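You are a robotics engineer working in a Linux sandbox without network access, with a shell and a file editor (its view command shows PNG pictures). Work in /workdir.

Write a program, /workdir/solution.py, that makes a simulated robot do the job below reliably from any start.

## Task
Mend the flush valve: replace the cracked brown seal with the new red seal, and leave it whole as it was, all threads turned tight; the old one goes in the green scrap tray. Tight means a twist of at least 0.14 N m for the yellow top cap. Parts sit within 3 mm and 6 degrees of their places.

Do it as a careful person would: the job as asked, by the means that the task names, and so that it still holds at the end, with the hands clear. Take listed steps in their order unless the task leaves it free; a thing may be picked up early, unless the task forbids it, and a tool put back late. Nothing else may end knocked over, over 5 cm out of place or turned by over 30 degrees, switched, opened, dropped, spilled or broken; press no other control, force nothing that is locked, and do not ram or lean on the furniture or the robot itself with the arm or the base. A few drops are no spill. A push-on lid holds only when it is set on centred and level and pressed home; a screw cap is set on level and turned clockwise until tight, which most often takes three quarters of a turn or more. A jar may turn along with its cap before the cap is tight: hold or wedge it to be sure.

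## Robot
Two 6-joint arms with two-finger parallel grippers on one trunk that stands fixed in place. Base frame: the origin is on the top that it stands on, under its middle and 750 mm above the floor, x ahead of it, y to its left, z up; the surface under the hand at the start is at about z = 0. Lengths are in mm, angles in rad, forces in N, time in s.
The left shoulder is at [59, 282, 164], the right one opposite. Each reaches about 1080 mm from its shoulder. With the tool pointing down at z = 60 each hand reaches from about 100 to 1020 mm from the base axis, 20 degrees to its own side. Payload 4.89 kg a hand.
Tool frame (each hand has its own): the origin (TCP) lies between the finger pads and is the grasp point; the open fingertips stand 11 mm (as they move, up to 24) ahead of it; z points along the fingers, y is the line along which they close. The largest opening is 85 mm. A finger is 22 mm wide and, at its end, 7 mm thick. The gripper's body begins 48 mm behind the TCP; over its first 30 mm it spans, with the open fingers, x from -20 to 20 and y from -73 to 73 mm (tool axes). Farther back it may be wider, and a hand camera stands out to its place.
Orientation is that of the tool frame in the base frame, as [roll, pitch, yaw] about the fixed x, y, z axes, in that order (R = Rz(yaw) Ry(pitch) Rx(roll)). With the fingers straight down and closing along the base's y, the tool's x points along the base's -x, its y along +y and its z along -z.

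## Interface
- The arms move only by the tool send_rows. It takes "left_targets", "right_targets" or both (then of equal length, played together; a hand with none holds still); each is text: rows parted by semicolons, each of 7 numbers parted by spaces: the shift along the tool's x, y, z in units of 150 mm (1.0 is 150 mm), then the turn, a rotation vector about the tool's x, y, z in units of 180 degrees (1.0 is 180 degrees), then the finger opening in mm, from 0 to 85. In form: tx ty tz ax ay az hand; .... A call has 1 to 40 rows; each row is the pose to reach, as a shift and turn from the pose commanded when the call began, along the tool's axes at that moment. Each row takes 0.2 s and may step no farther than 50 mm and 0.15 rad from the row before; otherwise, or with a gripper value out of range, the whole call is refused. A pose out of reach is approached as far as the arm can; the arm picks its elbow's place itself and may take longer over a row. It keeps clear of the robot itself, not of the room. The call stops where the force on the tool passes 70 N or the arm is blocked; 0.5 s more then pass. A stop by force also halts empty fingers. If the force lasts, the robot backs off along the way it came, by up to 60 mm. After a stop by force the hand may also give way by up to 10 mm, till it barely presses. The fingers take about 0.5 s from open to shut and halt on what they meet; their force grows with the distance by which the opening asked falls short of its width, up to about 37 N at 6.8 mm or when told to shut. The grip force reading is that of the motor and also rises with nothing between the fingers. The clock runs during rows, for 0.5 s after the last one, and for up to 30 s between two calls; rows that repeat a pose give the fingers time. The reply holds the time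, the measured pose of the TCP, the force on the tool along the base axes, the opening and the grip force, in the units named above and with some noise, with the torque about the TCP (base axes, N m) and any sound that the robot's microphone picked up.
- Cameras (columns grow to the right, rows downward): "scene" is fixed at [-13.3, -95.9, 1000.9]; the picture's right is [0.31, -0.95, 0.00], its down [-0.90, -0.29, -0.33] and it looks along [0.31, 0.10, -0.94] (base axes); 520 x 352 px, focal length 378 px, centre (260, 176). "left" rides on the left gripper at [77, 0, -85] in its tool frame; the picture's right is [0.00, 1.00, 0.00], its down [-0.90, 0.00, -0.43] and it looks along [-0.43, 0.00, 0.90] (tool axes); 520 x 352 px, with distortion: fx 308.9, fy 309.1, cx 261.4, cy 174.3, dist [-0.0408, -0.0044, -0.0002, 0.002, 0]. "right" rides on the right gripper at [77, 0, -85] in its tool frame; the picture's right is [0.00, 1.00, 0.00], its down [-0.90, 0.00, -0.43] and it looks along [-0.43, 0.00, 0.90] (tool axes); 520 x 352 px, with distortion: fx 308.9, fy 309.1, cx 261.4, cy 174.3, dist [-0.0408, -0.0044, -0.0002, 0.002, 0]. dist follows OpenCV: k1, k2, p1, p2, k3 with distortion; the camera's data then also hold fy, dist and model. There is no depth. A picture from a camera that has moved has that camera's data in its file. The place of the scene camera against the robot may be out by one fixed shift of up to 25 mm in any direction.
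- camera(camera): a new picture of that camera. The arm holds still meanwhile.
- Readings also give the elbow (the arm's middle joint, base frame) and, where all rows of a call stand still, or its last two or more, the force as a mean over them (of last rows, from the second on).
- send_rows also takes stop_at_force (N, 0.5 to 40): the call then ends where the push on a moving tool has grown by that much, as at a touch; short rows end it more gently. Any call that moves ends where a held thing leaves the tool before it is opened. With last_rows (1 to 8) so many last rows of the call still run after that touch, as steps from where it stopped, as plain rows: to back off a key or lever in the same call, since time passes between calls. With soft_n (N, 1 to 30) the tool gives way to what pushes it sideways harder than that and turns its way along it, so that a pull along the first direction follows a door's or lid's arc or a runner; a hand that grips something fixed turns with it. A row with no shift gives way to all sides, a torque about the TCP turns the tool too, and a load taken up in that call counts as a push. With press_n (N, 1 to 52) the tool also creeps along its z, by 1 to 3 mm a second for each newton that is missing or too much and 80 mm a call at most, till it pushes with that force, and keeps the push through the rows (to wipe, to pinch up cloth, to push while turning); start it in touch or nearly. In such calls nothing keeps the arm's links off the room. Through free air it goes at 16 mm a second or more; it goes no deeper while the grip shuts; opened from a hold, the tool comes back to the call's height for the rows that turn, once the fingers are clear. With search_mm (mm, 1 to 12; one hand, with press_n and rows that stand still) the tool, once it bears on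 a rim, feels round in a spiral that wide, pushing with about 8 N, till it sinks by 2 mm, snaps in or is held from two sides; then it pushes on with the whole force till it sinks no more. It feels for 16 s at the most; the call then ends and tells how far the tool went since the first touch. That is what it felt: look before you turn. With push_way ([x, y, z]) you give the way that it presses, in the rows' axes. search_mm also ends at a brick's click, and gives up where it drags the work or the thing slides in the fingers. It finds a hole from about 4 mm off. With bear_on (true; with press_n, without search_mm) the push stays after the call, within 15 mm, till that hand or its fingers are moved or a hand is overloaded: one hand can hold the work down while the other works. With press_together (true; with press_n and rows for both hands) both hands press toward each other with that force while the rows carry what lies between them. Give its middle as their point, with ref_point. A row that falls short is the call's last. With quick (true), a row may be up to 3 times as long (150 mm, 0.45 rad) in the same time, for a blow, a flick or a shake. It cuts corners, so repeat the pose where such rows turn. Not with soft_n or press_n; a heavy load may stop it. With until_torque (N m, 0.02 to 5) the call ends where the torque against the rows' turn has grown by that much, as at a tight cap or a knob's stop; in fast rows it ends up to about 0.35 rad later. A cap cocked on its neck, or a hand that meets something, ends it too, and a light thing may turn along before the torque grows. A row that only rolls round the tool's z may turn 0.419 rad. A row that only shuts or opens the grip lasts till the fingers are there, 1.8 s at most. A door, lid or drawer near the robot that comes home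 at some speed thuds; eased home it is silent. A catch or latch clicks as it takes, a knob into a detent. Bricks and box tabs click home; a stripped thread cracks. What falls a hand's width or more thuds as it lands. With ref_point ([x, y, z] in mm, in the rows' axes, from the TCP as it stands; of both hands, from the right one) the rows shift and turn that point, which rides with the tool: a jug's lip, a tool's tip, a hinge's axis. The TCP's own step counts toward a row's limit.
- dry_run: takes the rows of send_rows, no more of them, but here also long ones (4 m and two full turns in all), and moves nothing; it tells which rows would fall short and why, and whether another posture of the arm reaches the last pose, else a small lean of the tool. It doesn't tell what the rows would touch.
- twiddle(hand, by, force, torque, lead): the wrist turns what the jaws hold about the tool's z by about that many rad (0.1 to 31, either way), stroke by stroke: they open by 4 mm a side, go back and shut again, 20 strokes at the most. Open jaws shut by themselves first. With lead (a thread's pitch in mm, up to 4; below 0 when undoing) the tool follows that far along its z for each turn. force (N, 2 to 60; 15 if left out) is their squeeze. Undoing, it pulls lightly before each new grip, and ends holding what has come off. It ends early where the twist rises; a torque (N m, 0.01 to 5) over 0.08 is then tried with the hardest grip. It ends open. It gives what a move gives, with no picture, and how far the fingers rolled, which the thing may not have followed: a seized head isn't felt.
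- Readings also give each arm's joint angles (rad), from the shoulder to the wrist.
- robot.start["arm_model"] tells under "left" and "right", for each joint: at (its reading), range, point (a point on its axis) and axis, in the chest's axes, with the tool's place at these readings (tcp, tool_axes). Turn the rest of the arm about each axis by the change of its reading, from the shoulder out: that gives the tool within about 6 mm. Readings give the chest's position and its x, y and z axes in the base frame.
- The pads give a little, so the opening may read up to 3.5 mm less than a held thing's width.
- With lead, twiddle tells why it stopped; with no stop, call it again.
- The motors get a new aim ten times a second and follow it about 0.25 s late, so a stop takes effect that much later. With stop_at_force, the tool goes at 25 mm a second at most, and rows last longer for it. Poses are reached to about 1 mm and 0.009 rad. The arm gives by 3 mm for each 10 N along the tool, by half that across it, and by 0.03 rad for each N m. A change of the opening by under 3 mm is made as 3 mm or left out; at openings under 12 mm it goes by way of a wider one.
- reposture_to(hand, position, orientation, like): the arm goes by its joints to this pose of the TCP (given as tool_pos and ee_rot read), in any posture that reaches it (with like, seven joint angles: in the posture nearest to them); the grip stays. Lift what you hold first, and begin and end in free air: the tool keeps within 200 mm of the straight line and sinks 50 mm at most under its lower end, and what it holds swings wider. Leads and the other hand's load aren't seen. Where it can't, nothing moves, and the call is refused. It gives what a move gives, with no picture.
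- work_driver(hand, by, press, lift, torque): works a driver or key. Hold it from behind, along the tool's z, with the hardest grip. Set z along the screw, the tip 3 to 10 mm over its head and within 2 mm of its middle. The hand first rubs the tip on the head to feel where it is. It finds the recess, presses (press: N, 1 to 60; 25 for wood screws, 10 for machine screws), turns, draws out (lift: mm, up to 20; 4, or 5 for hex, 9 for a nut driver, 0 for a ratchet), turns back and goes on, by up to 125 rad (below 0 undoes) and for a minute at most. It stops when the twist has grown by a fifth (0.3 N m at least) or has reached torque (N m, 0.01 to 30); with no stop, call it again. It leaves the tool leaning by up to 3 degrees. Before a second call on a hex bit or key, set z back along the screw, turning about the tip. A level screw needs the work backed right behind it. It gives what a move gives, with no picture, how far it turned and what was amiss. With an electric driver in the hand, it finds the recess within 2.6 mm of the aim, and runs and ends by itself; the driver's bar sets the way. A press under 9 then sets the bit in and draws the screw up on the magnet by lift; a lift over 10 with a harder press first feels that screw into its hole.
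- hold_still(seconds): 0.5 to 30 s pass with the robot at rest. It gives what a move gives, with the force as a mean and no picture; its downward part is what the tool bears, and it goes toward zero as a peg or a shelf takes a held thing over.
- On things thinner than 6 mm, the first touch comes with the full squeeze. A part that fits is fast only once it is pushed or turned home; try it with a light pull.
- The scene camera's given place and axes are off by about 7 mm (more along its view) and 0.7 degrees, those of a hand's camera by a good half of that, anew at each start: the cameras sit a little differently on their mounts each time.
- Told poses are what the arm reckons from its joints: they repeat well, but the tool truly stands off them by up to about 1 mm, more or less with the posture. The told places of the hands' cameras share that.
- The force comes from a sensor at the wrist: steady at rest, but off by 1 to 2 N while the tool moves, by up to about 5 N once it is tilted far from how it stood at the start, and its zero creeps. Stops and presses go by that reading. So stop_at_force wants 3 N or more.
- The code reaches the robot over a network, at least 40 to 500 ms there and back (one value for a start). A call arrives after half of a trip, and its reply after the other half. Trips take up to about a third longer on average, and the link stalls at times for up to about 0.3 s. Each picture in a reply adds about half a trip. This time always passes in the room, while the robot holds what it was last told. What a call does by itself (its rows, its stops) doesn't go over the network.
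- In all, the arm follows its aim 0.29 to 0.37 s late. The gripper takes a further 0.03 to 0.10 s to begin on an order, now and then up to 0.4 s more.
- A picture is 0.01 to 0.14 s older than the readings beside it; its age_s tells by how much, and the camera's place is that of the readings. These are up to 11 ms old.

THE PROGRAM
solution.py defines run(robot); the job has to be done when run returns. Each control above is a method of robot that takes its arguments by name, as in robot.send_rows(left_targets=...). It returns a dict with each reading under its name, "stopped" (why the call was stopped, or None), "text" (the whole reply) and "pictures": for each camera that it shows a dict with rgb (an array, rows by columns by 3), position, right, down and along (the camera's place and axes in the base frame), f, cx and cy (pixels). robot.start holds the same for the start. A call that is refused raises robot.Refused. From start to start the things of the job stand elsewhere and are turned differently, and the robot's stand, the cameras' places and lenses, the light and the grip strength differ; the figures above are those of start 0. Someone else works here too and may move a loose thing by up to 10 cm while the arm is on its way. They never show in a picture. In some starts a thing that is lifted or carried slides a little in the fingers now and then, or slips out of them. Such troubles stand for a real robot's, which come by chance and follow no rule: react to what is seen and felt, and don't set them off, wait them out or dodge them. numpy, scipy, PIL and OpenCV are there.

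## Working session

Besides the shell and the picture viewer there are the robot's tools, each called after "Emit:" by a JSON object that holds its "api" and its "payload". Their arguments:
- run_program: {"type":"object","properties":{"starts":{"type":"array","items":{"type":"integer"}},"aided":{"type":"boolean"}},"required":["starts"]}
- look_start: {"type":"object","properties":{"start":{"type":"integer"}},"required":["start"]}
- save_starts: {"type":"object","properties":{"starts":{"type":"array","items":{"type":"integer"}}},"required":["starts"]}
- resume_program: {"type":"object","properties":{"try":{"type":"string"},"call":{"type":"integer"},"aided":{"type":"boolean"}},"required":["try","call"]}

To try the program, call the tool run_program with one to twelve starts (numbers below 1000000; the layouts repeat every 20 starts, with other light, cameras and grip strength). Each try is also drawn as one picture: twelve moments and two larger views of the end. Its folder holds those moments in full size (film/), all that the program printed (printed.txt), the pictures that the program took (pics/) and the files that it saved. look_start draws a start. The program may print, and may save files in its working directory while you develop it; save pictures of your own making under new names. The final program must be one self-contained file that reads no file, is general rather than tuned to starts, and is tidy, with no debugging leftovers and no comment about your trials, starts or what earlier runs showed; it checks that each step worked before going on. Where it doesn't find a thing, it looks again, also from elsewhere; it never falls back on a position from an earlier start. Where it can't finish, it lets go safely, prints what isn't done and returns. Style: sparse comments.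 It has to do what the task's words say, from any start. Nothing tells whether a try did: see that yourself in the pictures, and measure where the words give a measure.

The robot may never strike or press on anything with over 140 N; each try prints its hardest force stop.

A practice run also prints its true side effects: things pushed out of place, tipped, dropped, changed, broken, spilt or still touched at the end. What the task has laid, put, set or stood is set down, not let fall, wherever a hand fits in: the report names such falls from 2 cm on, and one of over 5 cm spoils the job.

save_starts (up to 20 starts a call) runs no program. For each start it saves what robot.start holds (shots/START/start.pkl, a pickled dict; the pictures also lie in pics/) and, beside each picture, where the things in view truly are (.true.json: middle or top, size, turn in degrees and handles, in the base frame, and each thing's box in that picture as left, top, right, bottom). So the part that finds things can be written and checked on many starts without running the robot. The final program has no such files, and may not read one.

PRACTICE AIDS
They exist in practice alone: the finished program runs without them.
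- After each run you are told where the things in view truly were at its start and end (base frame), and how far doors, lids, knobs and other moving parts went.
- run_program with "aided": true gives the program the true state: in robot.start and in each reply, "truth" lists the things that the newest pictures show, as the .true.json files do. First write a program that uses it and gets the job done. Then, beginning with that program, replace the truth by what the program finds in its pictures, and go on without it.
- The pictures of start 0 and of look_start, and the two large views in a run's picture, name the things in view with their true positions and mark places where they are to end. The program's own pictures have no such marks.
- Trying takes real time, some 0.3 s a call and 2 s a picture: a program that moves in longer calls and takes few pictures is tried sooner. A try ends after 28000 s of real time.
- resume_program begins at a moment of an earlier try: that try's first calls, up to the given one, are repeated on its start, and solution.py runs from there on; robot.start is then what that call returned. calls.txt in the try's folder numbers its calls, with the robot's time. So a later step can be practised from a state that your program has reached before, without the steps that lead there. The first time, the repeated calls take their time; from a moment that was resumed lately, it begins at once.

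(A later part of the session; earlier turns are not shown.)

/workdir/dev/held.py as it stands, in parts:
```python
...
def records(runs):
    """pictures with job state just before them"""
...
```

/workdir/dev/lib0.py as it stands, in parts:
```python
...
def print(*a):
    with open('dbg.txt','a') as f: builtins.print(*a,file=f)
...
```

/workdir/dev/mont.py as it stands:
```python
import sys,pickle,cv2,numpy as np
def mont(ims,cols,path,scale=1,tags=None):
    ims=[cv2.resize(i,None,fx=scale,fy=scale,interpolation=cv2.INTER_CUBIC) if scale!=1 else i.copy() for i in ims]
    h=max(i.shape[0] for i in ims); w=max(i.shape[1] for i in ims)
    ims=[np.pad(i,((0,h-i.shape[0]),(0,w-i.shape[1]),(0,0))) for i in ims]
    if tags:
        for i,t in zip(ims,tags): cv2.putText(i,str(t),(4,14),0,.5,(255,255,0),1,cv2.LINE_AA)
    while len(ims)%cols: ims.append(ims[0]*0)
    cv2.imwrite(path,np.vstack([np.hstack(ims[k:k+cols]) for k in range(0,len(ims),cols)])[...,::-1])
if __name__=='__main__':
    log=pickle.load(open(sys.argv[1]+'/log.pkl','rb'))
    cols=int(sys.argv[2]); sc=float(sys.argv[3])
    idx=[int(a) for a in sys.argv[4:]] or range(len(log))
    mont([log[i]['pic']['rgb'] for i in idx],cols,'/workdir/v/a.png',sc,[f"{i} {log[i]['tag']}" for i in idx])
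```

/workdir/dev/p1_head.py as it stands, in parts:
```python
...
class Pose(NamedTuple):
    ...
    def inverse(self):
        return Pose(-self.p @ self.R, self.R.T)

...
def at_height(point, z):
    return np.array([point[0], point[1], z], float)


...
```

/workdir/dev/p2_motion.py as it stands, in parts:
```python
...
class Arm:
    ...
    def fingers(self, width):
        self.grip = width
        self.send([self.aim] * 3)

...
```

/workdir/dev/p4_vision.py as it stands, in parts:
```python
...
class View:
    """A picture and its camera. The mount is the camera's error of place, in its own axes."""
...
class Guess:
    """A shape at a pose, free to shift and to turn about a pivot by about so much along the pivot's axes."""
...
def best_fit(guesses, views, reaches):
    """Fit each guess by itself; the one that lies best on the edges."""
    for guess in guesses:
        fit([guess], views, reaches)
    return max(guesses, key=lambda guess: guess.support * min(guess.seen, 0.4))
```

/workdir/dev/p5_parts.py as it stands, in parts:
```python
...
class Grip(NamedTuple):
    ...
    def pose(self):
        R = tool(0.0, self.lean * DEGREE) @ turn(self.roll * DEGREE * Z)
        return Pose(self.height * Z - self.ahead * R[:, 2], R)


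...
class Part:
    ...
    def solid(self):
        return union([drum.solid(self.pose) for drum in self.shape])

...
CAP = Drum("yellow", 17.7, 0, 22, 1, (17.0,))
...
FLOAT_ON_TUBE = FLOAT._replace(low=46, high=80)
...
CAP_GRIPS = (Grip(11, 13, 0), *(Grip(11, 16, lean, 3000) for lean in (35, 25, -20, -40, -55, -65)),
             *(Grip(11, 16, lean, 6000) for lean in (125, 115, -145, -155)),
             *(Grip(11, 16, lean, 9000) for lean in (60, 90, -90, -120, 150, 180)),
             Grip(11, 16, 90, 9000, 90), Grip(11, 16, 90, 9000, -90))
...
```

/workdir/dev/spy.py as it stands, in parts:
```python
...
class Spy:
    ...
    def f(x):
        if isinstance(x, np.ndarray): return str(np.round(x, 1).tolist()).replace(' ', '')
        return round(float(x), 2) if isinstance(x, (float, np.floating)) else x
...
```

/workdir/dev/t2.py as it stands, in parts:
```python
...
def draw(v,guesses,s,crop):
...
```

```bash
cd /workdir/dev; cat p6_job.py
```

```text
# ---------------------------------------------------------------- the job

PITCH, TWIST = 3.0, 0.25
FIRST_STROKE = 4.6
HOVER = 45.0
SQUASH = 0.961
ATTEMPTS = 10
EMPTY = 12.0
MOUNT_SPREAD = np.array([2.5, 2.5, 5.0, 0.005, 0.005, 0.005])
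PECKS = np.array([(x, y, 0) for y in (0, 1.5, -1.5, 3, -3) for x in (0, 1.6, -1.6, 3.2, -3.2)])


class Job:
    def __init__(self, robot):
        self.robot = robot
        self.arm = self.room = self.bench = self.tray = self.held = self.hold = None
        self.mount = np.zeros(6)
        self.tight, self.firm_support = False, 0.6
        self.cap = Part("yellow cap", (CAP,), 36, 179, CAP_GRIPS, lying=90)
        self.lift = Part("lift tube", (FLOAT_ON_TUBE, *TUBE), 22, 78, TUBE_GRIPS, lying=86)
        self.old, self.new = seal("brown seal", "brown"), seal("red seal", "red")

    def steps(self):
        cap, lift, old, new = self.cap, self.lift, self.old, self.new
        return [("find the valve, the new seal and the tray", self.get_bearings),
                ("take off the cap", lambda: self.bring(cap, self.set_aside, self.stands_aside)),
                ("take off the lift tube and float", lambda: self.bring(lift, self.set_aside, self.stands_aside)),
                ("put the old seal in the scrap tray", lambda: self.bring(old, self.scrap, self.in_tray)),
                ("fit the new seal", lambda: self.bring(new, self.slide_on, self.seated)),
                ("refit the lift tube and float", lambda: self.bring(lift, self.slide_on, self.seated)),
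                ("screw the cap on tight", lambda: self.bring(cap, self.screw_on, self.screwed_tight)),
                ("see that the old seal is still in the tray", lambda: self.bring(old, self.scrap, self.in_tray))]

    def bring(self, part, place, arrived):
        """Pick and place a part until a fresh look shows that it has arrived."""
        for attempt in range(ATTEMPTS + 1):
            try:
                if self.held:
                    self.set_aside(self.held)
                self.locate(part)
                if arrived(part):
                    return
                if attempt < ATTEMPTS:
                    self.pick(part)
                    place(part)
            except (Trouble, self.robot.Refused) as trouble:
                print(f"{part.name}: {trouble}")
                self.back_off()
        raise Trouble(f"the {part.name} could not be put in its place")

    def back_off(self):
        """After a mishap: forget a part that is gone, and take the hand out of what it was doing."""
        arm = self.arm
        arm.wait(1.5)
        if arm.width < EMPTY:
            self.held, self.room.load = None, self.room.load[:0]
        try:
            if self.held:
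                foot = (arm.pose @ self.hold).p
                arm.shift(max(12, ROD_TOP + 8 - foot[2] if apart(foot, self.bench.p) < 8 else 0) * Z)
            elif self.room.gaps([arm.pose], arm.width)[3:].min() < 12:
                arm.fingers(min(max(arm.width + 16, 54), 85))
                arm.shift(-min(HOVER, max(300 - arm.pose.p[2], 1)) * arm.pose.axis)
        except Trouble as trouble:
            print(f"backing off: {trouble}")

    def finish(self):
        """Set down what is held, and take the hand clear of the work."""
        if self.held:
            try:
                self.set_aside(self.held)
            except Trouble:
                self.back_off()
        if self.held:
            self.arm.feel(-300 * Z, 5)
            self.release(self.held, self.arm.pose @ self.hold)
        self.room.travel(rest_pose(self.arm))

    # ------------------------------------------------------------ looking

    def look(self):
        picture = self.robot.camera(camera=self.arm.side)["pictures"][self.arm.side]
        return View(picture, self.mount, self.arm.finger_solids())

    def sight(self, point, heights=(130, 170, 210, 250), unlike=None):
        """Look at a point from above, by a clear line of sight; from a side unlike a given view's."""
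        options, now = [], self.arm.azimuth
        ring = point + 20 * towards(around(6))
        screens = [solid for solid in self.room.screens() if solid(point) > 3]
        for azimuth in around(12):
            if unlike and abs(wrap(azimuth - heading(unlike.camera.p - point))) < 1.2:
                continue
            for height in heights:
                for aside in (0, 60):
                    place = at_height(point + aside * towards(azimuth), min(point[2] + height, 295))
                    rays = np.linspace(place + 77 * towards(azimuth) + 85 * Z, ring, 40)[:-2]
                    hidden = (union(screens)(rays).min(0) < 0).mean() if screens else 0
                    cost = height + 3 * aside + 30 * abs(wrap(azimuth - now)) + 600 * hidden
                    options.append((cost, [Pose(place, tool(azimuth))]))
        self.room.enter(options, self.arm.grip)
        return self.look()

    def get_bearings(self):
        arms = [Arm(self.robot, side) for side in ("left", "right")]
        for arm in arms:
            arm.shift(min(340 - arm.aim.p[0], 0) * X, 25)
            arm.move(Pose(at_height(arm.aim.p, CRUISE), tool(np.pi)))
        pictures = [*self.robot.start["pictures"].values(), self.robot.camera(camera="scene")["pictures"]["scene"]]
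        sightings = [sighting for picture in pictures for sighting in valve_sightings(View(picture))]
        hints = [place for score, place in sorted(sightings, key=lambda s: -s[0]) if score > 0.2]
        if hints and hints[0][1] < -30:
            arms.reverse()
        for self.arm, idle in (arms, arms[::-1]):
            idle.move(rest_pose(idle), 25)
            self.room = Room(self.arm, idle)
            if any(self.calibrate(place) for place in self.valve_candidates(hints[:3])):
                break
        else:
            raise Trouble("the valve was not found")
        for part in (self.old, self.lift, self.cap):
            self.settle(part, Pose(at_height(self.bench.p, part.seat)))
        self.find_tray()
        self.seek(self.new)
        if self.new.pose.p[2] > BOARD + 8:
            self.room.solids["pedestal"] = cylinder(self.new.pose, 15, -20, -1)

    def valve_candidates(self, hints):
        """Where the hand camera sees the valve, looking first at the hints and then all over the arm's side."""
        sweep = [np.array([300.0, self.arm.sign * y, 0]) for y in (100, 300, -80, 480)]
        for spot in (*hints, *sweep):
            for azimuth in (np.pi, 0.5 * self.arm.sign):
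                try:
                    self.room.travel(Pose(np.array([np.clip(spot[0], 170, 380), spot[1], CRUISE]), tool(azimuth)))
                except Blocked:
                    continue
                yield from (place for score, place in valve_sightings(self.look()) if score > 0.4)

    def calibrate(self, valve):
        """Look at the valve from all round, which tells both its place and the hand camera's true mount."""
        views, cap = [], valve + 190 * Z
        for azimuth, spread, lean, distance in ((90, 30, 0, 45), (180, 30, 0, 100), (180, 30, 0, 42),
                                                (270, 30, 0, 45), (60, 150, 28, 60)):
            axes = [(abs(off), tool((azimuth + off) * DEGREE, lean * DEGREE)) for off in range(-spread, spread + 1, 15)]
            try:
                self.room.enter([(cost, [Pose(cap - distance * R[:, 2], R)]) for cost, R in axes], 85)
                views.append(self.look())
            except Blocked:
                continue
        guesses = [Guess((CAP,), Pose(valve + 179 * Z), (10, 10, 0.3)),
                   Guess((FLOAT,), Pose(valve + 124 * Z), (10, 10, 0.3))]
        mount = fit(guesses, views, (40, 25, 15, 8, 4, 3, 2, 2), MOUNT_SPREAD)
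        if len(views) < 3 or min(guess.support for guess in guesses) < 0.45:
            return False
        valve = at_height(guesses[0].pose.p, 0)
        self.mount, self.bench = mount, Pose(valve, turn(bench_yaw(views, valve) * Z))
        self.room.furnish(self.bench)
        return True

    def survey(self, near):
        """Views of the board and what surrounds it, beginning near a point."""
        spots = [self.bench.p + self.bench.R @ (x, y, BOARD)
                 for x, y in ((40, -150), (40, 150), (110, 0), (-40, 0), (20, -330), (20, 330))]
        for spot in (at_height(near, BOARD), *sorted(spots, key=lambda spot: apart(spot, near))):
            view = None
            for _ in range(2):
                try:
                    view = self.sight(spot, (250, 280), view)
                except Blocked:
                    break
                yield view

    def find_tray(self):
        views = self.survey(self.tray.p if self.tray else self.bench.p + self.bench.R @ (0, 150, 0))
        self.tray = tray_in(self.look()) or next(filter(None, map(tray_in, views)), None)
        if self.tray is None:
            raise Trouble("the scrap tray was not found")
        outside = box(self.tray, (-61, -56, 0), (61, 56, TRAY_RIM))
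        inside = box(self.tray, (-54, -49, TRAY_FLOOR), (54, 49, 200))
        self.room.solids["tray"] = lambda points: np.maximum(outside(points), -inside(points))

    def settle(self, part, pose):
        """Take it that the part rests at this pose."""
        if part.soft and pose.axis[2] < 0:
            pose = part.flipped(pose)
        if pose.tilt < 5 * DEGREE:
            pose = Pose(pose.along(part.middle) - part.middle * Z)
        part.pose = pose
        self.room.solids[part.name] = part.solid()

    def spot(self, part, view, pose):
        """The part's exact pose, if the view shows it resting about as in this pose."""
        loose = 0.0 if abs(pose.axis[2]) > np.cos(5 * DEGREE) else 0.05
        rise = 4.0 if part is self.cap and self.on_rod(pose) else 0.5
        screens = self.room.screens(part.name)
        guesses = [Guess(part.shape, pose, (6, 6, rise), (loose,) * 3, screens=screens) for _ in range(2)]
        fit(guesses[:1], [view], (5, 3, 2))
        best = max(guesses[0], best_fit(guesses[1:], [view], (16, 8, 4, 3, 2)), key=lambda guess: guess.support)
        if best.support < 0.55 or best.seen < 0.2:
            return None
        return part.flipped(best.pose) if part is self.cap and cap_is_reversed(view, best.pose) else best.pose

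    def locate(self, part):
        """Find the part afresh: where it was left, else on the rod, else anywhere."""
        nests = [part.pose, Pose(at_height(self.bench.p, part.seat))]
        for nest in nests[:1] if self.on_rod(part.pose) else nests:
            middle = nest.along(part.middle)
            view = self.sight(middle, (60, 90, 130, 170) if self.on_rod(nest) else (130, 170, 210, 250))
            pose = self.spot(part, view, nest)
            if pose:
                if self.on_rod(pose):
                    self.sight_rod(part, view)
                return self.settle(part, pose)
        self.seek(part)

    def sight_rod(self, part, view):
        """The valve's body has some play in its block, so its rod is measured anew whenever it shows."""
        guess = Guess((ROD,), Pose(self.bench.p), (2, 2, 0.3), screens=self.room.screens("rod"))
        fit([guess], [view], (6, 4, 2, 2))
        if guess.support > 0.6 and part is not self.cap:
            self.bench = Pose(at_height(guess.pose.p, 0), self.bench.R)

    def seek(self, part):
        """Search for a part that may lie anywhere and anyhow."""
        self.room.solids.pop(part.name, None)
        for view in self.survey(part.pose.p if part.pose else self.bench.p - 150 * self.bench.R[:, 1]):
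            for pixels in view.blobs(part.shape[0].colour, 120)[:4]:
                middle = view.on_plane(pixels.mean(0), BOARD + part.middle / 3 + 10)
                if apart(middle[0], self.bench.p) > 600 or not view.shows(middle, [self.room.solids["leaflet"]])[0]:
                    continue
                rough = self.attitude(part, middle[0], [view], (16, 10, 5, 3))
                if rough.support < 0.45:
                    continue
                middle = rough.pose.along(part.middle)
                try:
                    first = self.sight(middle)
                    views = [first, self.sight(middle, unlike=first)]
                except Blocked:
                    continue
                fine = self.attitude(part, middle, views, (24, 14, 8, 4, 3, 2))
                if fine.support > 0.5:
                    self.settle(part, self.spot(part, views[1], fine.pose) or fine.pose)
                    return self.room.admit(part.pose.p + part.skin() @ part.pose.R.T)
        raise Trouble(f"the {part.name} was not found")

    def attitude(self, part, middle, views, reaches):
        """The best fit of a part near a point: standing or lying level, unless it clearly leans."""
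        def guesses(turns, swivel):
            return [Guess(part.shape, Pose(middle - part.middle * R[:, 2], R), (15, 15, 15), swivel,
                          screens=self.room.screens()) for R in turns]

        lying = tipped(part.lying, around(12)) if part.lying else []
        level = best_fit(guesses([UPRIGHT], (0, 0, 0)) + guesses(lying, (0, 0, 0.3)), views, reaches)
        leaning = best_fit(guesses(tipped(25, around(6)) + tipped(70, around(8)), (0.3,) * 3), views, reaches)
        return leaning if leaning.support > level.support + 0.05 and leaning.seen > level.seen / 2 else level

    def check_hold(self):
        """Measure how the part sits in the fingers. True if it has slid."""
        part, arm = self.held, self.arm
        if arm.width < EMPTY:
            raise Slipped("it is no longer in the fingers")
        shape = part.shape
        if part.soft:
            shape = (shape[0]._replace(squash=(1, SQUASH, 1)),)
        view, expected = self.look(), arm.pose @ self.hold
        pads = Pose(arm.pose.along(14), arm.pose.R)
        screens = self.room.screens()
        guess = Guess(shape, expected, (1, 0.7, 1), (0.02, 0.04, 0.02), pads, screens)
        fit([guess], [view], (5, 4, 3, 2))
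        if guess.support < 0.82 * self.firm_support:
            slides = [expected.turned(turn(angle * DEGREE * pads.R[:, 1]), pads.p).shifted(pads.R @ (x, 0, z))
                      for angle in range(-30, 31, 10) for x in (-5, 0, 5) for z in (-4, 1, 6)]
            slid = best_fit([Guess(shape, pose, (3, 1, 3), (0.03, 0.1, 0.03), pads, screens) for pose in slides],
                            [view], (12, 6, 4, 3, 2))
            if slid.support > guess.support + 0.08:
                guess = slid
        if guess.support > 0.4:
            self.take(part, guess.pose)
            self.firm_support = max(guess.support, 0.65)
        return np.linalg.norm(guess.pose.p - expected.p) > 3 or angle_between(guess.pose.axis, expected.axis) > 0.06

    # ------------------------------------------------------------ what counts as done

    def on_rod(self, pose):
        return apart(pose.p, self.bench.p) < 6 and pose.p[2] > 60 and pose.tilt < 15 * DEGREE

    def stands_aside(self, part):
        x, y, z = (self.bench.inverse() @ part.pose).p
        return part.pose.tilt < 5 * DEGREE and 70 < x < 140 and abs(y) < 230 and z < BOARD + 3

    def in_tray(self, part):
        if self.on_rod(part.pose):
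            return False
        self.find_tray()
        x, y, z = (self.tray.inverse() @ part.pose).p
        return abs(x) < 45 and abs(y) < 40 and z < TRAY_FLOOR + 6

    def seated(self, part):
        return self.on_rod(part.pose) and -4 < part.pose.p[2] - part.seat < 2.5

    def screwed_tight(self, part):
        return self.seated(part) and self.tight

    # ------------------------------------------------------------ picking

    def take(self, part, pose):
        self.held, self.hold = part, self.arm.pose.inverse() @ pose
        self.room.solids.pop(part.name, None)
        skin = self.hold.p + part.skin() @ self.hold.R.T
        self.room.load = np.column_stack([skin, np.full(len(skin), 1.5)])
        part.pose = Pose(pose.p)

    def hand_cost(self, hand):
        """Prefer a hand that points down, closes level and need not turn far."""
        spin = wrap(heading(hand.R[:, 1]) - heading(self.arm.aim.R[:, 1]))
        return 20 * abs(spin) + 5000 * hand.R[2, 1] ** 2 + 3000 * max(np.pi - hand.tilt - 0.9, 0)

    def pick(self, part):
        arm, opening, on_rod = self.arm, part.width + 18, self.on_rod(part.pose)
        screwed = on_rod and part is self.cap
        rise = max(ROD_TOP + 9 - part.pose.p[2], 15) if on_rod else 30
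        frame = Pose(part.pose.p, turn(heading(part.pose.axis) * Z) @ turn(part.pose.tilt * Y))
        options = []
        for grip in part.grips[:1] if screwed else part.grips:
            for spin in around(24):
                hand = frame @ Pose(0 * Z, turn(spin * Z)) @ grip.pose()
                if hand.axis[2] < -0.3:
                    poses = [hand.shifted(-HOVER * hand.axis), hand, hand.shifted(rise * Z)]
                    options.append((grip.cost + self.hand_cost(hand), poses, grip))
        arm.grip = opening
        _, (_, hand, _), grip = self.room.enter(options, opening)

        seen = self.spot(part, self.look(), part.pose)
        if seen is None or np.linalg.norm(seen.p - part.pose.p) > 8:
            self.settle(part, seen or part.pose)
            raise Trouble("it is not where it was")
        if apart(seen.p, part.pose.p) > 1.5:
            hand = hand.shifted(seen.p - part.pose.p)
            arm.move(hand.shifted(-HOVER * hand.axis))
        if arm.feel(HOVER * hand.axis, 8) and np.linalg.norm(arm.pose.p - hand.p) > 3:
            raise Trouble("the fingers met something on their way")
        if screwed:
            return self.unscrew(grip)
        arm.fingers(0)
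        if not EMPTY < arm.width < part.width + 6:
            raise Trouble("the fingers missed it")
        self.take(part, hand @ grip.pose().inverse())
        self.firm_support = 0.6
        self.check_hold()
        arm.shift(rise * Z)
        self.check_hold()

    def unscrew(self, grip):
        arm, self.tight = self.arm, False
        for _ in range(8):
            arm.twiddle(by=-25, force=30, lead=-PITCH)
            if arm.width < EMPTY:
                raise Trouble("the fingers missed it")
            if arm.width < self.cap.width + 3:
                arm.grip = 0
                if self.cap_is_free():
                    self.take(self.cap, arm.pose @ grip.pose().inverse())
                    self.check_hold()
                    return
                arm.fingers(self.cap.width + 18)
            arm.grip = self.cap.width + 18
            arm.move(Pose(at_height(self.bench.p, arm.pose.p[2]), tool(heading(arm.pose.R[:, 0]))))
        raise Trouble("it does not come off")

    def cap_is_free(self):
        """Raise the cap by stages. The valve is light, so if it still hangs by the thread, let it down again."""
        seat = at_height(self.bench.p, self.lift.seat)
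        for rise, at_most in ((0, 8), (5, 8), (10, 14)):
            self.arm.shift(rise * Z)
            screens = [CAP.solid(self.arm.pose @ self.cap.grips[0].pose().inverse())]
            guesses = [Guess((FLOAT_ON_TUBE,), Pose(seat + height * Z), (1.5, 1.5, 4), screens=screens)
                       for height in range(0, at_most + 1, 4)]
            raised = best_fit(guesses, [self.look()], (6, 4, 3, 2)).pose.p[2] - seat[2]
            if raised > 2.5:
                self.arm.feel(-(raised + 3) * Z, 4, 1.5)
                return False
        return True

    # ------------------------------------------------------------ placing

    def carry(self, targets, rise, least=0.0, stroke=0.0):
        """Bring the held part over the best of the targets, each (cost, pose), making up for any slide.

        The hand must have room down to `least` above the target, and for a clockwise stroke there.
        """
        for _ in range(4):
            options = []
            for cost, target in targets:
                now = self.arm.aim @ self.hold
                nearest = swing(now.axis, target.axis) @ now.R
                for spin in around(24):
                    spot = Pose(target.p, turn(spin * target.axis) @ nearest)
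                    hand = spot @ self.hold.inverse()
                    low = hand.shifted(least * Z)
                    turns = [low.turned(turn(-angle * Z), spot.p) for angle in np.arange(0, stroke, 0.4) + 0.4]
                    poses = [hand.shifted(rise * Z), low, *(turns or [low.shifted(-HOVER * hand.axis)])]
                    if hand.axis[2] < -0.3:
                        options.append((cost + self.hand_cost(hand), poses, spot))
            spot = self.room.enter(options, self.arm.width + 18)[2]
            if not self.check_hold():
                return spot
        raise Trouble("it keeps sliding in the fingers")

    def align(self, spot):
        """Move the held part to a pose, by the difference to where it was last seen."""
        self.arm.move(spot @ self.hold.inverse() @ self.arm.pose.inverse() @ self.arm.aim, 10)

    def release(self, part, pose):
        self.arm.fingers(self.arm.width + 18)
        self.held, self.room.load = None, self.room.load[:0]
        self.settle(part, pose)
        self.arm.shift(-HOVER * self.arm.aim.axis)

    def lower(self, part, spot):
        """Let the part down on what lies under it, and let go."""
        arm = self.arm
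        self.align(spot.shifted(((arm.pose @ self.hold).p - spot.p)[2] * Z))
        arm.feel(-((arm.pose @ self.hold).p[2] - spot.p[2] - 10) * Z, 6)
        if (arm.pose @ self.hold).p[2] - spot.p[2] > 14:
            self.room.solids[f"thing at {spot.p.round()}"] = cylinder(Pose(spot.p), 20, 0, 25)
            raise Trouble("something lies where it was to go")
        if not arm.feel(-16 * Z, 4, 1.5):
            raise Trouble("nothing is there to bear it")
        arm.shift(1.5 * Z)
        self.release(part, spot)

    def set_aside(self, part):
        """Stand the part on a free place of the board, or lay it there if the grip allows no better.

        A seal goes on the cap, so that its rim stays free.
        """
        targets = []
        if part is self.new and self.stands_aside(self.cap):
            targets.append((-2000, Pose(self.cap.pose.p + self.cap.top * Z)))
        crowd = union(self.room.screens("leaflet"))
        turns = [(0, UPRIGHT)]
        if part.lying:
            turns += [(8000, self.bench.R @ R) for R in tipped(part.lying, (np.pi / 2, -np.pi / 2))]
        if part is self.cap:
            turns += [(16000, turn(np.pi * X))]
        for cost, R in turns:
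            places = [(cost + abs(y - (45 if part is self.cap else -70)),
                       part.resting(self.bench.p + self.bench.R @ (112, y, BOARD), R)) for y in range(-220, 221, 40)]
            free = [place for place in places if crowd(place[1].p + part.skin() @ R.T).min() > 30]
            targets += sorted(free, key=lambda place: place[0])[:5]
        self.lower(part, self.carry(targets, 30, 9))

    def scrap(self, part):
        for _ in range(3):
            spot = self.carry([(0, Pose(self.tray.p + TRAY_FLOOR * Z))], 45, 10)
            if tray_is_at(self.look(), self.tray):
                return self.lower(part, spot)
            self.find_tray()
        raise Trouble("the tray is not where it was")

    def slide_on(self, part):
        """Thread the part on the rod, feeling round for it if need be, and slide it down to its seat."""
        arm, seat = self.arm, at_height(self.bench.p, part.seat)
        if part.soft and self.hold.axis[0] > -0.45:
            return self.set_aside(part)
        spot = self.carry([(0, Pose(seat))], ROD_TOP + 7 - part.seat)
        for peck in PECKS:
            self.align(Pose(at_height(seat + tool(arm.azimuth) @ peck, ROD_TOP + 4), spot.R))
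            arm.feel(-16 * Z, 4, 1.5)
            if (arm.pose @ self.hold).p[2] < ROD_TOP - 6:
                break
            arm.shift(8 * Z)
            self.check_hold()
        else:
            raise Trouble("it does not go on the rod")
        for force in (6, 8, 12):
            if not arm.feel((part.seat + 6 - (arm.pose @ self.hold).p[2]) * Z, force):
                break
        arm.feel(-11 * Z, 6, 1.5)
        if (arm.pose @ self.hold).p[2] > part.seat + 11:
            raise Trouble("it sticks on the rod")
        arm.shift(1.5 * Z)
        self.release(part, Pose(seat))

    def screw_on(self, cap):
        arm, tip = self.arm, at_height(self.bench.p, ROD_TOP)
        if angle_between(self.hold.axis, -Z) > 20 * DEGREE:
            return self.set_aside(cap)
        spot = self.carry([(0, Pose(tip))], 10, stroke=FIRST_STROKE)
        for peck in PECKS[[0, 1, 2, 5, 10]]:
            self.align(Pose(tip + peck + 4 * Z, spot.R))
            if not arm.feel(-12 * Z, 4, 1.5):
                raise Trouble("the rod is not under it")
            if self.thread_takes():
                break
            arm.shift(10 * Z)
            self.check_hold()
        else:
            raise Trouble("its thread does not take")
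        height = (arm.pose @ self.hold).p[2]
        arm.fingers(cap.width + 18)
        self.held, self.room.load = None, self.room.load[:0]
        self.settle(cap, Pose(at_height(tip, cap.seat)))
        for _ in range(4):
            arm.move(Pose(at_height(tip, height), tool(heading(arm.pose.R[:, 0]))) @ Pose(-24 * Z))
            arm.twiddle(by=25, force=30, lead=PITCH, torque=TWIST)
            self.tight, height = "rose to the torque" in arm.stopped, arm.pose.p[2] - 24
            if self.tight:
                break
        arm.shift(HOVER * Z)

    def thread_takes(self):
        """Give the cap its first turn under a light push. If it is not drawn down, turn it back."""
        arm = self.arm

        def stroke(angle):
            pivot = (arm.aim @ self.hold).p
            poses = [arm.aim.turned(turn(part * Z), pivot) for part in np.linspace(0, angle, 36)[1:]]
            arm.send(poses + poses[-1:] * 3, press_n=4, until_torque=TWIST)

        arm.send([arm.aim] * 5, press_n=4)
        before = arm.pose
        stroke(-FIRST_STROKE)
        if before.p[2] - arm.pose.p[2] > PITCH * FIRST_STROKE / (4 * np.pi):
            return True
        stroke((heading(before.R[:, 0]) - heading(arm.pose.R[:, 0]) + 0.1) % (2 * np.pi))
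        return False


def rest_pose(arm):
    return Pose(np.array([335.0, arm.sign * 400.0, CRUISE]), tool(np.pi))


def run(robot):
    job = Job(robot)
    steps = job.steps()
    try:
        while steps:
            steps[0][1]()
            steps.pop(0)
        print("The valve has its new seal and is tight; the old seal is in the scrap tray.")
    except (Trouble, robot.Refused) as trouble:
        print(f"Stopped: {trouble}. Not done: {'; '.join(name for name, _ in steps)}.")
    try:
        if job.room:
            job.finish()
    except (Trouble, robot.Refused) as trouble:
        print(f"The hand could not be taken back: {trouble}.")
```

```bash
cd /workdir/dev; cat t2.py; cat spy.py; cat drops.py; cat rep.sh; cat mk.sh; cat replay.py; ls /workdir /workdir/runs 2>/dev/null | head -50
```

```text
from held import *
from mont import mont
def draw(v,guesses,s,crop):
    im=cv2.resize(v.rgb.astype(np.uint8),None,fx=s,fy=s,interpolation=cv2.INTER_CUBIC); allp=[]
    for g in guesses:
        for d in g.shape:
            pts,n,om=v.outline(d,g.pose); P=g.pose.p+pts@g.pose.R.T; px=v.project(P); allp.append(px)
            sh=v.shows(P,[o.solid(h.pose) for h in guesses for o in h.shape if o is not d]); off=v.edges(px,n,om,d.colour,2)
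            for q,a,o in zip(px,sh,off):
                if a: cv2.circle(im,tuple(((q+.5)*s-.5).round().astype(int)),1,(0,255,0) if abs(o)<1.3 else (255,0,0),-1)
    a=np.concatenate(allp); c=(a.max(0)+a.min(0))/2; x,y=(np.clip(c-crop/2,0,v.size-crop)*s).astype(int); return im[y:y+crop*s,x:x+crop*s]
def true_tube(d):
    t,f=(d['truth'][n] for n in ('grey lift tube','blue float')); h=heading(np.subtract(f['centre'],t['centre']))
    R=tipped(t['tilt'],[h])[0]; return Pose(np.array(t['centre'])-50*R[:,2],R)
if __name__=='__main__':
  ims=[];tags=[]
  for run,idx in (('017_start63',(110,113)),('017_start64',(116,)),('017_start67',(131,)),('017_start76',(217,220))):
    for d in records([run]):
        if d['i'] in idx:
            v=View(d['pic'],d['mount'],fingers(d['hand'],d['w'])); g=Guess((FLOAT_ON_TUBE,*TUBE),true_tube(d),(1,1,1),(.02,)*3); fit([g],[v],(3,2))
            ims.append(draw(v,[g],2,220)); tags.append(f"{run[-2:]} {d['i']} {g.support:.2f}")
  mont(ims,3,'/workdir/v/a.png',1,tags)


import pickle as _pickle, time as _time, traceback as _tb
NAMES = {'yellow cap': ('yellow top cap', 11), 'lift tube': ('grey lift tube', 50), 'brown seal': ('cracked brown seal', 3), 'red seal': ('new red seal', 3), 'float': ('blue float', 17)}
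import sys; DROPS = []; COUNT = {}
class Spy:
    def __init__(s, robot):
        s.r = robot; s.log = []; s.tag = []; s.t = s.dry = 0; s.truth = {}
        s.start = robot.start; s.Refused = robot.Refused
        s.log.append(dict(call='start', tag='', rep=robot.start))
    def inject(s, kw):
        if not (JOB.held and len(kw) == 1): return
        key = next(iter(kw)); rows = kw[key].split(';'); tags = '/'.join(s.tag)
        for d in DROPS:
            if d[0] in tags and len(rows) > 6 and float(rows[0].split()[-1]) == 0 and (d[0].startswith('pick') or 'carry' in tags):
                DROPS.remove(d); f = np.random.default_rng(int(abs(s.start['pictures']['scene']['position'][0]) * 100) + len(DROPS)).uniform(*d[1:])
                k = max(1, int(f * len(rows))); w = str(min(85, JOB.held.width + 25))
                rows = rows[:k] + [' '.join(r.split()[:6] + [w]) for r in (rows + rows[-1:] * 3)[k:k + 3]]
                s.r.send_rows(**{key: ';'.join(rows[:40])}); rep = s.r.send_rows(**{key: ';'.join(['0 0 0 0 0 0 0'] * 12)})
                s.truth = {t['name']: t for t in s.r.camera(camera='scene').get('truth', [])}
                names = [NAMES[JOB.held.name][0]] + ['blue float'] * (JOB.held is JOB.lift)
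                dbg('DROP', d[0], round(f, 2), 'from', np.array(rep[JOB.arm.side + '_tool_pos']) - JOB.bench.p, 'to', *[x for n in names for x in ((s.truth[n]['centre'] - JOB.bench.p, s.truth[n]['tilt']) if n in s.truth else ['?'])])
                return {**rep, 'stopped': 'the held thing left the tool'}
    def __getattr__(s, name):
        def call(**kw):
            rep = s.inject(kw) if name == 'send_rows' else None
            rep = rep or getattr(s.r, name)(**kw)
            s.t = rep.get('time_s') or s.t
            if name == 'camera': s.truth = {t['name']: t for t in rep.get('truth', [])}
            s.log.append(dict(call=name, tag='/'.join(s.tag[-2:]), kw={k: v for k, v in kw.items() if 'targets' not in k}, rep=rep, mount=JOB.mount))
            if name != 'dry_run' and rep.get('stopped') and 'left the tool' not in rep['stopped'] and 'as was asked' not in rep['stopped'] and 'rose to the torque' not in rep['stopped'] and 'come off its' not in rep['stopped']: dbg('STOP', name, rep['stopped'][:90], rep[JOB.arm.side + '_tool_pos'] if JOB.arm else '')
            if name == 'dry_run' and 'fall short' in rep['text']: s.dry += 1
            if name != 'dry_run' and 'sound' in rep.get('text', ''): dbg('SOUND', [l for l in rep['text'].split('\n') if 'sound' in l])
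            return rep
        return call
def dbg(*a):
    def f(x):
        if isinstance(x, np.ndarray): return str(np.round(x, 1).tolist()).replace(' ', '')
        return round(float(x), 2) if isinstance(x, (float, np.floating)) else x
    with open('dbg.txt', 'a') as fh: print(f'{len(SPY.log) - 1}@{SPY.t:.0f}', *map(f, a), file=fh)
def _err(part, pose):
    n, h = NAMES[part.name]; t = SPY.truth.get(n)
    return ('err', pose.along(h) - t['centre'], 'tilt', round(pose.tilt / DEGREE), t['tilt']) if t else ('at', pose.p, round(pose.tilt / DEGREE))
def _bad(part, pose):
    e = _err(part, pose); return e[0] == 'err' and np.linalg.norm(e[1]) > 2.8
_fit = fit; LAST = []
def fit(guesses, *a, **k):
    r = _fit(guesses, *a, **k); LAST.extend(guesses); return r
def _sup(): 
    r = f'{max([g.support for g in LAST] or [0]):.2f}/{len(LAST)}'; LAST.clear(); return r
def _wrap(name, after=None):
    orig = getattr(Job, name)
    def w(self, *a, **k):
        SPY.tag.append(name + ('.' + a[0].name[:3] if a and isinstance(a[0], Part) else ''))
        if after: LAST.clear()
        try:
            r = orig(self, *a, **k)
            if after: after(self, r, *a)
            return r
        except Trouble as e:
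            if not hasattr(e, 'seen') and not isinstance(e, Slipped): e.seen = 1; COUNT[str(e)] = COUNT.get(str(e), 0) + 1; COUNT[str(e)] > 4 and sys.exit(); dbg('TROUBLE', '/'.join(SPY.tag), e, self.arm.pose.p if self.arm else '')
            raise
        finally: SPY.tag.pop()
    setattr(Job, name, w)
_wrap('spot', lambda j, r, part, *a: (r is None and SPY.tag[-2][:4] == 'pick' or r and _bad(part, r)) and dbg('spot', part.name, *(_err(part, r) if r else ['NONE']), _sup()))
_wrap('seek', lambda j, r, part: (len(SPY.log) > 70 or _bad(part, part.pose)) and dbg('seek', part.name, *_err(part, part.pose), _sup()))
_wrap('check_hold', lambda j, r: (r or SPY.tag[-2][:8] in ('slide_on', 'screw_on') or _bad(j.held, j.arm.pose @ j.hold)) and dbg('hold', SPY.tag[-2], j.held.name[:3], 'SLID' * bool(r), *_err(j.held, j.arm.pose @ j.hold), 'in', j.hold.along(j.held.grips[0].height), round(np.degrees(np.arctan2(j.hold.axis[0], -j.hold.axis[2]))), 'w', j.arm.width, 'az', round(np.degrees(heading(j.arm.pose.R[:, 1]) + np.pi / 2)), _sup()))
_wrap('calibrate', lambda j, r, v: r or dbg('calib', r, j.mount[:3], j.bench.p if r else v, _sup()))
_wrap('cap_is_free', lambda j, r: r or dbg('free', r, np.array([g.pose.p[2] - 78 for g in LAST]), _sup()))
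_wrap('thread_takes', lambda j, r: r or dbg('takes', r, np.array([l['rep'][j.arm.side + '_tool_pos'][2] for l in SPY.log[-4:] if l['call'] == 'send_rows'])))
for _n in 'pick locate set_aside scrap slide_on screw_on back_off carry lower finish get_bearings unscrew'.split(): _wrap(_n)
_init = Job.__init__
def _newinit(self, robot):
    global JOB
    JOB = self; _init(self, robot)
Job.__init__ = _newinit
_run = run
def run(robot):
    global SPY
    SPY = Spy(robot); t = _time.process_time()
    try: _run(SPY); dbg('END cpu', round(_time.process_time() - t), 'dry', SPY.dry)
    except SystemExit: dbg('GAVE UP')
    except Exception: dbg('CRASH', _tb.format_exc()[-700:])
    finally: _pickle.dump(SPY.log, open('log.pkl', 'wb'))
ATTEMPTS = 20; DROPS += [('set_aside.yel', 0.02, 0.12), ('set_aside.lif', 0.1, 0.6), ('scrap.bro', .1, .7), ('slide_on.red', 0.1, 0.5), ('slide_on.lif', 0.1, 0.5), ('screw_on.yel', 0.3, 0.7)]
#!/bin/bash
cd /workdir/runs; n=$(ls | sed 's/_.*//' | sort -n | tail -1); for d in ${1:-$n}_start*; do echo "== $d"; cut -c1-${2:-170} $d/dbg.txt; done
#!/bin/bash
cd /workdir/dev; cat p1_head.py p2_motion.py p3_room.py p4_vision.py p5_parts.py p6_job.py "$@" > ../solution.py; python3 -m pyflakes ../solution.py 2>&1 | grep -v "No module" | head; python3 -c "import runpy; runpy.run_path('../solution.py')"
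import pickle,sys,os,time
import numpy as np
np.set_printoptions(linewidth=200,suppress=True,precision=2)
def source(): return ''.join(open('/workdir/dev/'+f).read() for f in 'p1_head.py p2_motion.py p3_room.py p4_vision.py p5_parts.py p6_job.py'.split())
class Stop(BaseException): pass
class Replay:
    class Refused(Exception): pass
    def __init__(s,run,upto):
        s.log=pickle.load(open(f'/workdir/runs/{run}/log.pkl','rb')); s.start=s.log[0]['rep']; s.i=0; s.upto=upto
    def __getattr__(s,name):
        def call(**kw):
            if name=='dry_run':
                if s.log[s.i+1]['call']!='dry_run': return dict(text='')
            else:
                while s.log[s.i+1]['call']=='dry_run': s.i+=1
            if s.i>=s.upto: raise Stop
            s.i+=1; assert s.log[s.i]['call']==name,(s.i,name,s.log[s.i]['call'])
            return s.log[s.i]['rep']
        return call
def replay(G,run,upto):
    r=Replay(run,upto); job=G['Job'](r)
    try:
        for n,f in job.steps(): f()
    except Stop: pass
    return job
/workdir:
dev
pics
runs
shots
solution.py
start0
v

/workdir/runs:
002_start0
003_start0
004_start0
005_start0
006_start0
006_start10
006_start13
006_start19
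006_start2
006_start7
007_start10
007_start19
007_start2
007_start7
008_start19
008_start2
009_start19
009_start2
010_start1
010_start19
010_start2
010_start3
010_start4
010_start5
010_start6
010_start8
011_start7
012_start19
012_start2
012_start6
012_start8
013_start20
013_start21
013_start23
013_start24
013_start25
013_start29
013_start30
013_start31
013_start32
```

View /workdir/v/a.png

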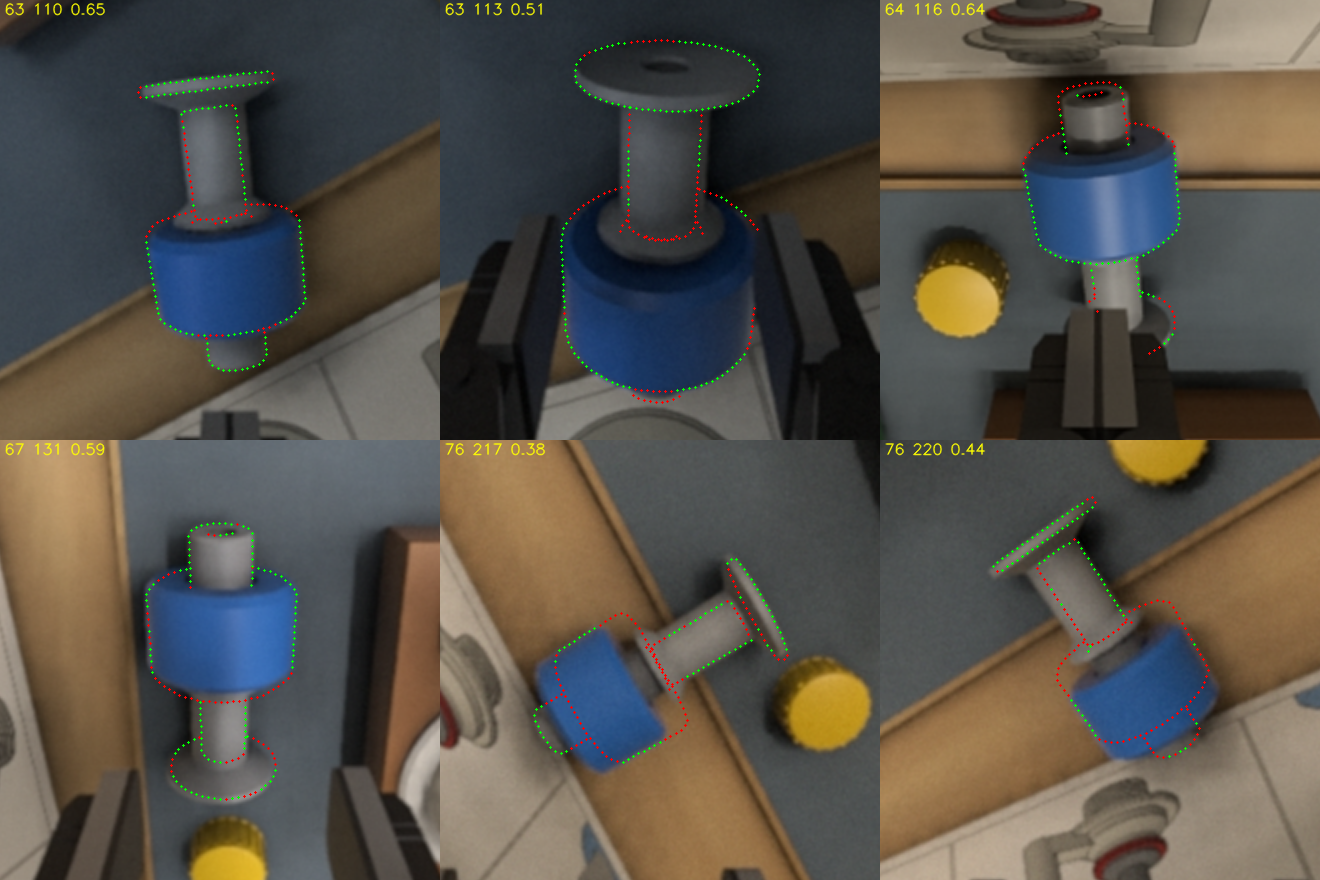

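```bash
cd /workdir/dev; cat ed.py; cat held.py | head -40; grep -n -E "free|DROP set_aside.yel|TROUBLE" ../runs/017_start*/dbg.txt | cut -c1-210 | head -50
```

```text
def sub(f,*pairs):
    s=open('/workdir/dev/'+f).read()
    for a,b in zip(pairs[::2],pairs[1::2]):
        assert s.count(a)==1,(f,s.count(a),a)
        s=s.replace(a,b)
    open('/workdir/dev/'+f,'w').write(s)
def cut(f,a,b,new):
    s=open('/workdir/dev/'+f).read(); i=s.index(a); j=s.index(b,i) if b else len(s)
    open('/workdir/dev/'+f,'w').write(s[:i]+new+s[j:])
from replay import *
exec(source())
import glob
NAMES = {'cap': ('yellow top cap', 11), 'lift': ('grey lift tube', 50), 'old': ('cracked brown seal', 3), 'new': ('new red seal', 3)}
def records(runs):
    """pictures with job state just before them"""
    for run in runs:
        log=pickle.load(open(f'/workdir/runs/{run}/log.pkl','rb'))
        for i,l in enumerate(log):
            r=l['rep']
            if 'left_tool_pos' in r and l['call']!='dry_run': hand=Pose(np.array(r['left_tool_pos']),Rotation.from_euler('xyz',r['left_ee_rot']).as_matrix()); w=r['left_width']
            if l['call']=='camera' and 'left' in r['pictures']:
                yield dict(run=run,i=i,tag=l['tag'],pic=r['pictures']['left'],hand=hand,w=w,mount=l['mount'],truth={t['name']:t for t in r.get('truth',[])})
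def fingers(hand,w):
    a=Arm.__new__(Arm); a.pose=hand; a.width=w; return a.finger_solids()
RUNS=['011_start7','012_start19','012_start2','012_start6','012_start8']
if __name__=='__main__':
  last=None
  for d in records(RUNS):
    t=d['truth'].get('new red seal')
    if 'check_hold' in d['tag'] and t and np.linalg.norm(np.array(t['centre'])-d['hand'].p)<25:
        key=(d['run'],d['tag'],round(d['w']))
        if key==last: continue
        last=key
        v=View(d['pic'],d['mount'],fingers(d['hand'],d['w']))
        c=np.array(t['centre']); h=d['hand']
        y=unit(h.R[:,1]*[1,1,0]); R=np.column_stack([np.cross(y,Z),y,Z])
        out=[]
        ray=unit(c-v.camera.p)
        for sx,sy in ((1,d['w']/56),(1,1),(1,.975),(1,.955),(1.02,.955)):
            sh=(Drum('red',28,0,6,.3,(6.25,27.8),(sx,sy,1)),)
            g=Guess(sh,Pose(c-3*Z,R),(3,3,3),(.03,.05,.03),Pose(h.along(14),h.R))
            fit([g],[v],(8,5,4,3,2)); e=g.pose.along(3)-c
            out.append(f'{e@ray:5.1f} {np.linalg.norm(e-(e@ray)*ray):3.1f} {g.support:.2f}')
        print(d['run'][-7:],d['i'],d['tag'][:10],d['w'],h.inverse().p@np.zeros(3)+((c-h.p)@h.R).round(1),' | '.join(out))
../runs/017_start61/dbg.txt:1:55@181 DROP set_aside.yel 0.05 from [48.4,26.9,232.7] to [-0.3,0.6,199.0] 0
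../runs/017_start61/dbg.txt:3:65@248 TROUBLE pick.yel/unscrew the fingers missed it [208.7,47.9,217.1]
../runs/017_start61/dbg.txt:4:146@398 TROUBLE locate.yel/seek.yel the yellow cap was not found [225.4,315.3,257.9]
../runs/017_start61/dbg.txt:5:162@436 free False [-5.5,0.8,12.7,-5.7,-0.1,12.9,-1.7,-0.0,4.2,10.4] 0.67/10
../runs/017_start61/dbg.txt:12:249@648 TROUBLE pick.bro there is no clear way for the arm [188.0,208.4,258.2]
../runs/017_start61/dbg.txt:14:257@663 TROUBLE pick.bro there is no clear way for the arm [189.7,208.0,257.6]
../runs/017_start61/dbg.txt:16:265@678 TROUBLE pick.bro there is no clear way for the arm [188.6,208.1,258.2]
../runs/017_start61/dbg.txt:18:273@692 TROUBLE pick.bro there is no clear way for the arm [188.5,207.9,258.1]
../runs/017_start63/dbg.txt:1:55@180 DROP set_aside.yel 0.05 from [48.1,26.9,234.9] to [-0.7,0.8,199.0] 0
../runs/017_start63/dbg.txt:5:113@321 TROUBLE pick.lif it is not where it was [371.7,144.7,89.6]
../runs/017_start63/dbg.txt:8:122@333 TROUBLE pick.lif it is not where it was [373.3,144.5,87.9]
../runs/017_start63/dbg.txt:11:131@344 TROUBLE pick.lif it is not where it was [373.8,143.5,88.4]
../runs/017_start63/dbg.txt:14:140@356 TROUBLE pick.lif it is not where it was [374.6,145.0,87.5]
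../runs/017_start64/dbg.txt:1:48@108 free False [4.3,4.3,4.4] 0.79/3
../runs/017_start64/dbg.txt:2:61@201 DROP set_aside.yel 0.1 from [47.6,27.3,234.1] to [-0.7,1.3,199.0] 0
../runs/017_start64/dbg.txt:8:119@372 TROUBLE pick.lif it is not where it was [377.9,95.1,91.3]
../runs/017_start67/dbg.txt:1:55@203 DROP set_aside.yel 0.04 from [47.2,26.9,234.0] to [-1.0,1.1,199.0] 0
../runs/017_start67/dbg.txt:12:146@481 TROUBLE set_aside.lif/lower.lif nothing is there to bear it [418.4,40.0,117.9]
../runs/017_start67/dbg.txt:16:191@577 TROUBLE pick.bro there is no clear way for the arm [287.9,257.6,257.5]
../runs/017_start67/dbg.txt:19:211@619 TROUBLE pick.bro there is no clear way for the arm [289.3,262.5,257.9]
../runs/017_start67/dbg.txt:21:219@633 TROUBLE pick.bro there is no clear way for the arm [286.7,259.6,257.8]
../runs/017_start67/dbg.txt:23:227@647 TROUBLE pick.bro there is no clear way for the arm [287.9,259.0,258.5]
../runs/017_start76/dbg.txt:1:55@202 DROP set_aside.yel 0.04 from [48.6,27.2,234.5] to [-0.7,1.7,199.0] 0
../runs/017_start76/dbg.txt:3:65@266 TROUBLE pick.yel/unscrew the fingers missed it [160.6,46.7,215.3]
../runs/017_start76/dbg.txt:4:163@440 TROUBLE locate.yel/seek.yel the yellow cap was not found [234.9,374.4,257.4]
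../runs/017_start76/dbg.txt:12:223@573 TROUBLE pick.lif it is not where it was [280.6,66.2,73.4]
../runs/017_start76/dbg.txt:15:251@631 TROUBLE pick.lif it is not where it was [289.3,52.5,85.3]
../runs/017_start76/dbg.txt:18:363@910 TROUBLE pick.lif it is not where it was [304.8,53.8,81.6]
../runs/017_start76/dbg.txt:21:370@920 TROUBLE pick.lif it is not where it was [307.0,53.3,82.1]
```

```bash
cd /workdir/dev; cat > t3.py <<'E'
from t2 import *
ims=[];tags=[]
for run,lo,hi in (('017_start61',155,163),('017_start64',45,49),('017_start63',44,54)):
    for d in records([run]):
        if lo<=d['i']<=hi and 'unscrew' in d['tag']:
            v=View(d['pic'],d['mount'],fingers(d['hand'],d['w'])); f=np.array(d['truth']['blue float']['centre']); c=np.array(d['truth']['yellow top cap']['centre'])
            seat=at_height(f,78)
            screens=[CAP.solid(d['hand'] @ CAP_GRIPS[0].pose().inverse())]
            gs=[Guess((FLOAT_ON_TUBE,),Pose(seat+h*Z),(1.5,1.5,4),screens=screens) for h in range(0,15,4)]
            b=best_fit(gs,[v],(6,4,3,2))
            print(run,d['i'],'float',f[2]-141,'cap',c-d['hand'].p,[f'{g.pose.p[2]-78:.1f} s{g.support:.2f} v{g.seen:.2f}' for g in gs])
            ims.append(draw(v,[b],2,220)); tags.append(f"{run[-2:]} {d['i']}")
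mont(ims[:8],4,'/workdir/v/a.png',1,tags)
E
python3 t3.py
```

```text
017_start61 157 float 0.0 cap [ -0.8  -0.5 -13.6] ['-0.3 s0.96 v0.75', '-0.2 s0.96 v0.75', '-0.1 s0.96 v0.75', '-0.0 s0.96 v0.73']
017_start61 159 float 0.0 cap [ -0.7  -0.4 -13.7] ['-0.0 s0.90 v0.76', '0.1 s0.89 v0.76', '0.1 s0.89 v0.76', '0.2 s0.89 v0.76']
017_start61 161 float 0.0 cap [ -0.6  -0.3 -13.5] ['-0.4 s0.90 v0.79', '-0.3 s0.90 v0.79', '-0.3 s0.90 v0.79', '-0.2 s0.90 v0.79']
017_start64 47 float 4.0 cap [  0.   -0.3 -12.7] ['4.3 s0.79 v0.63', '4.3 s0.79 v0.63', '4.4 s0.79 v0.63', '4.5 s0.79 v0.63']
017_start63 49 float 0.0 cap [ -0.5   0.  -14.3] ['-0.3 s0.94 v0.75', '-0.2 s0.93 v0.75', '-0.2 s0.95 v0.74', '0.0 s0.91 v0.74']
017_start63 51 float 0.0 cap [ -0.5   0.  -14.2] ['-0.3 s0.90 v0.76', '-0.2 s0.90 v0.76', '-0.1 s0.89 v0.76', '-0.0 s0.89 v0.76']
017_start63 53 float 0.0 cap [ -0.4   0.1 -13.7] ['-0.3 s0.96 v0.81', '-0.2 s0.95 v0.81', '-0.1 s0.96 v0.81', '0.0 s0.94 v0.81']
017_start63 54 float 0.0 cap [ -0.4   0.1 -13.7] ['-0.2 s0.94 v0.81', '-0.2 s0.93 v0.81', '-0.0 s0.94 v0.81', '0.1 s0.94 v0.81']
```

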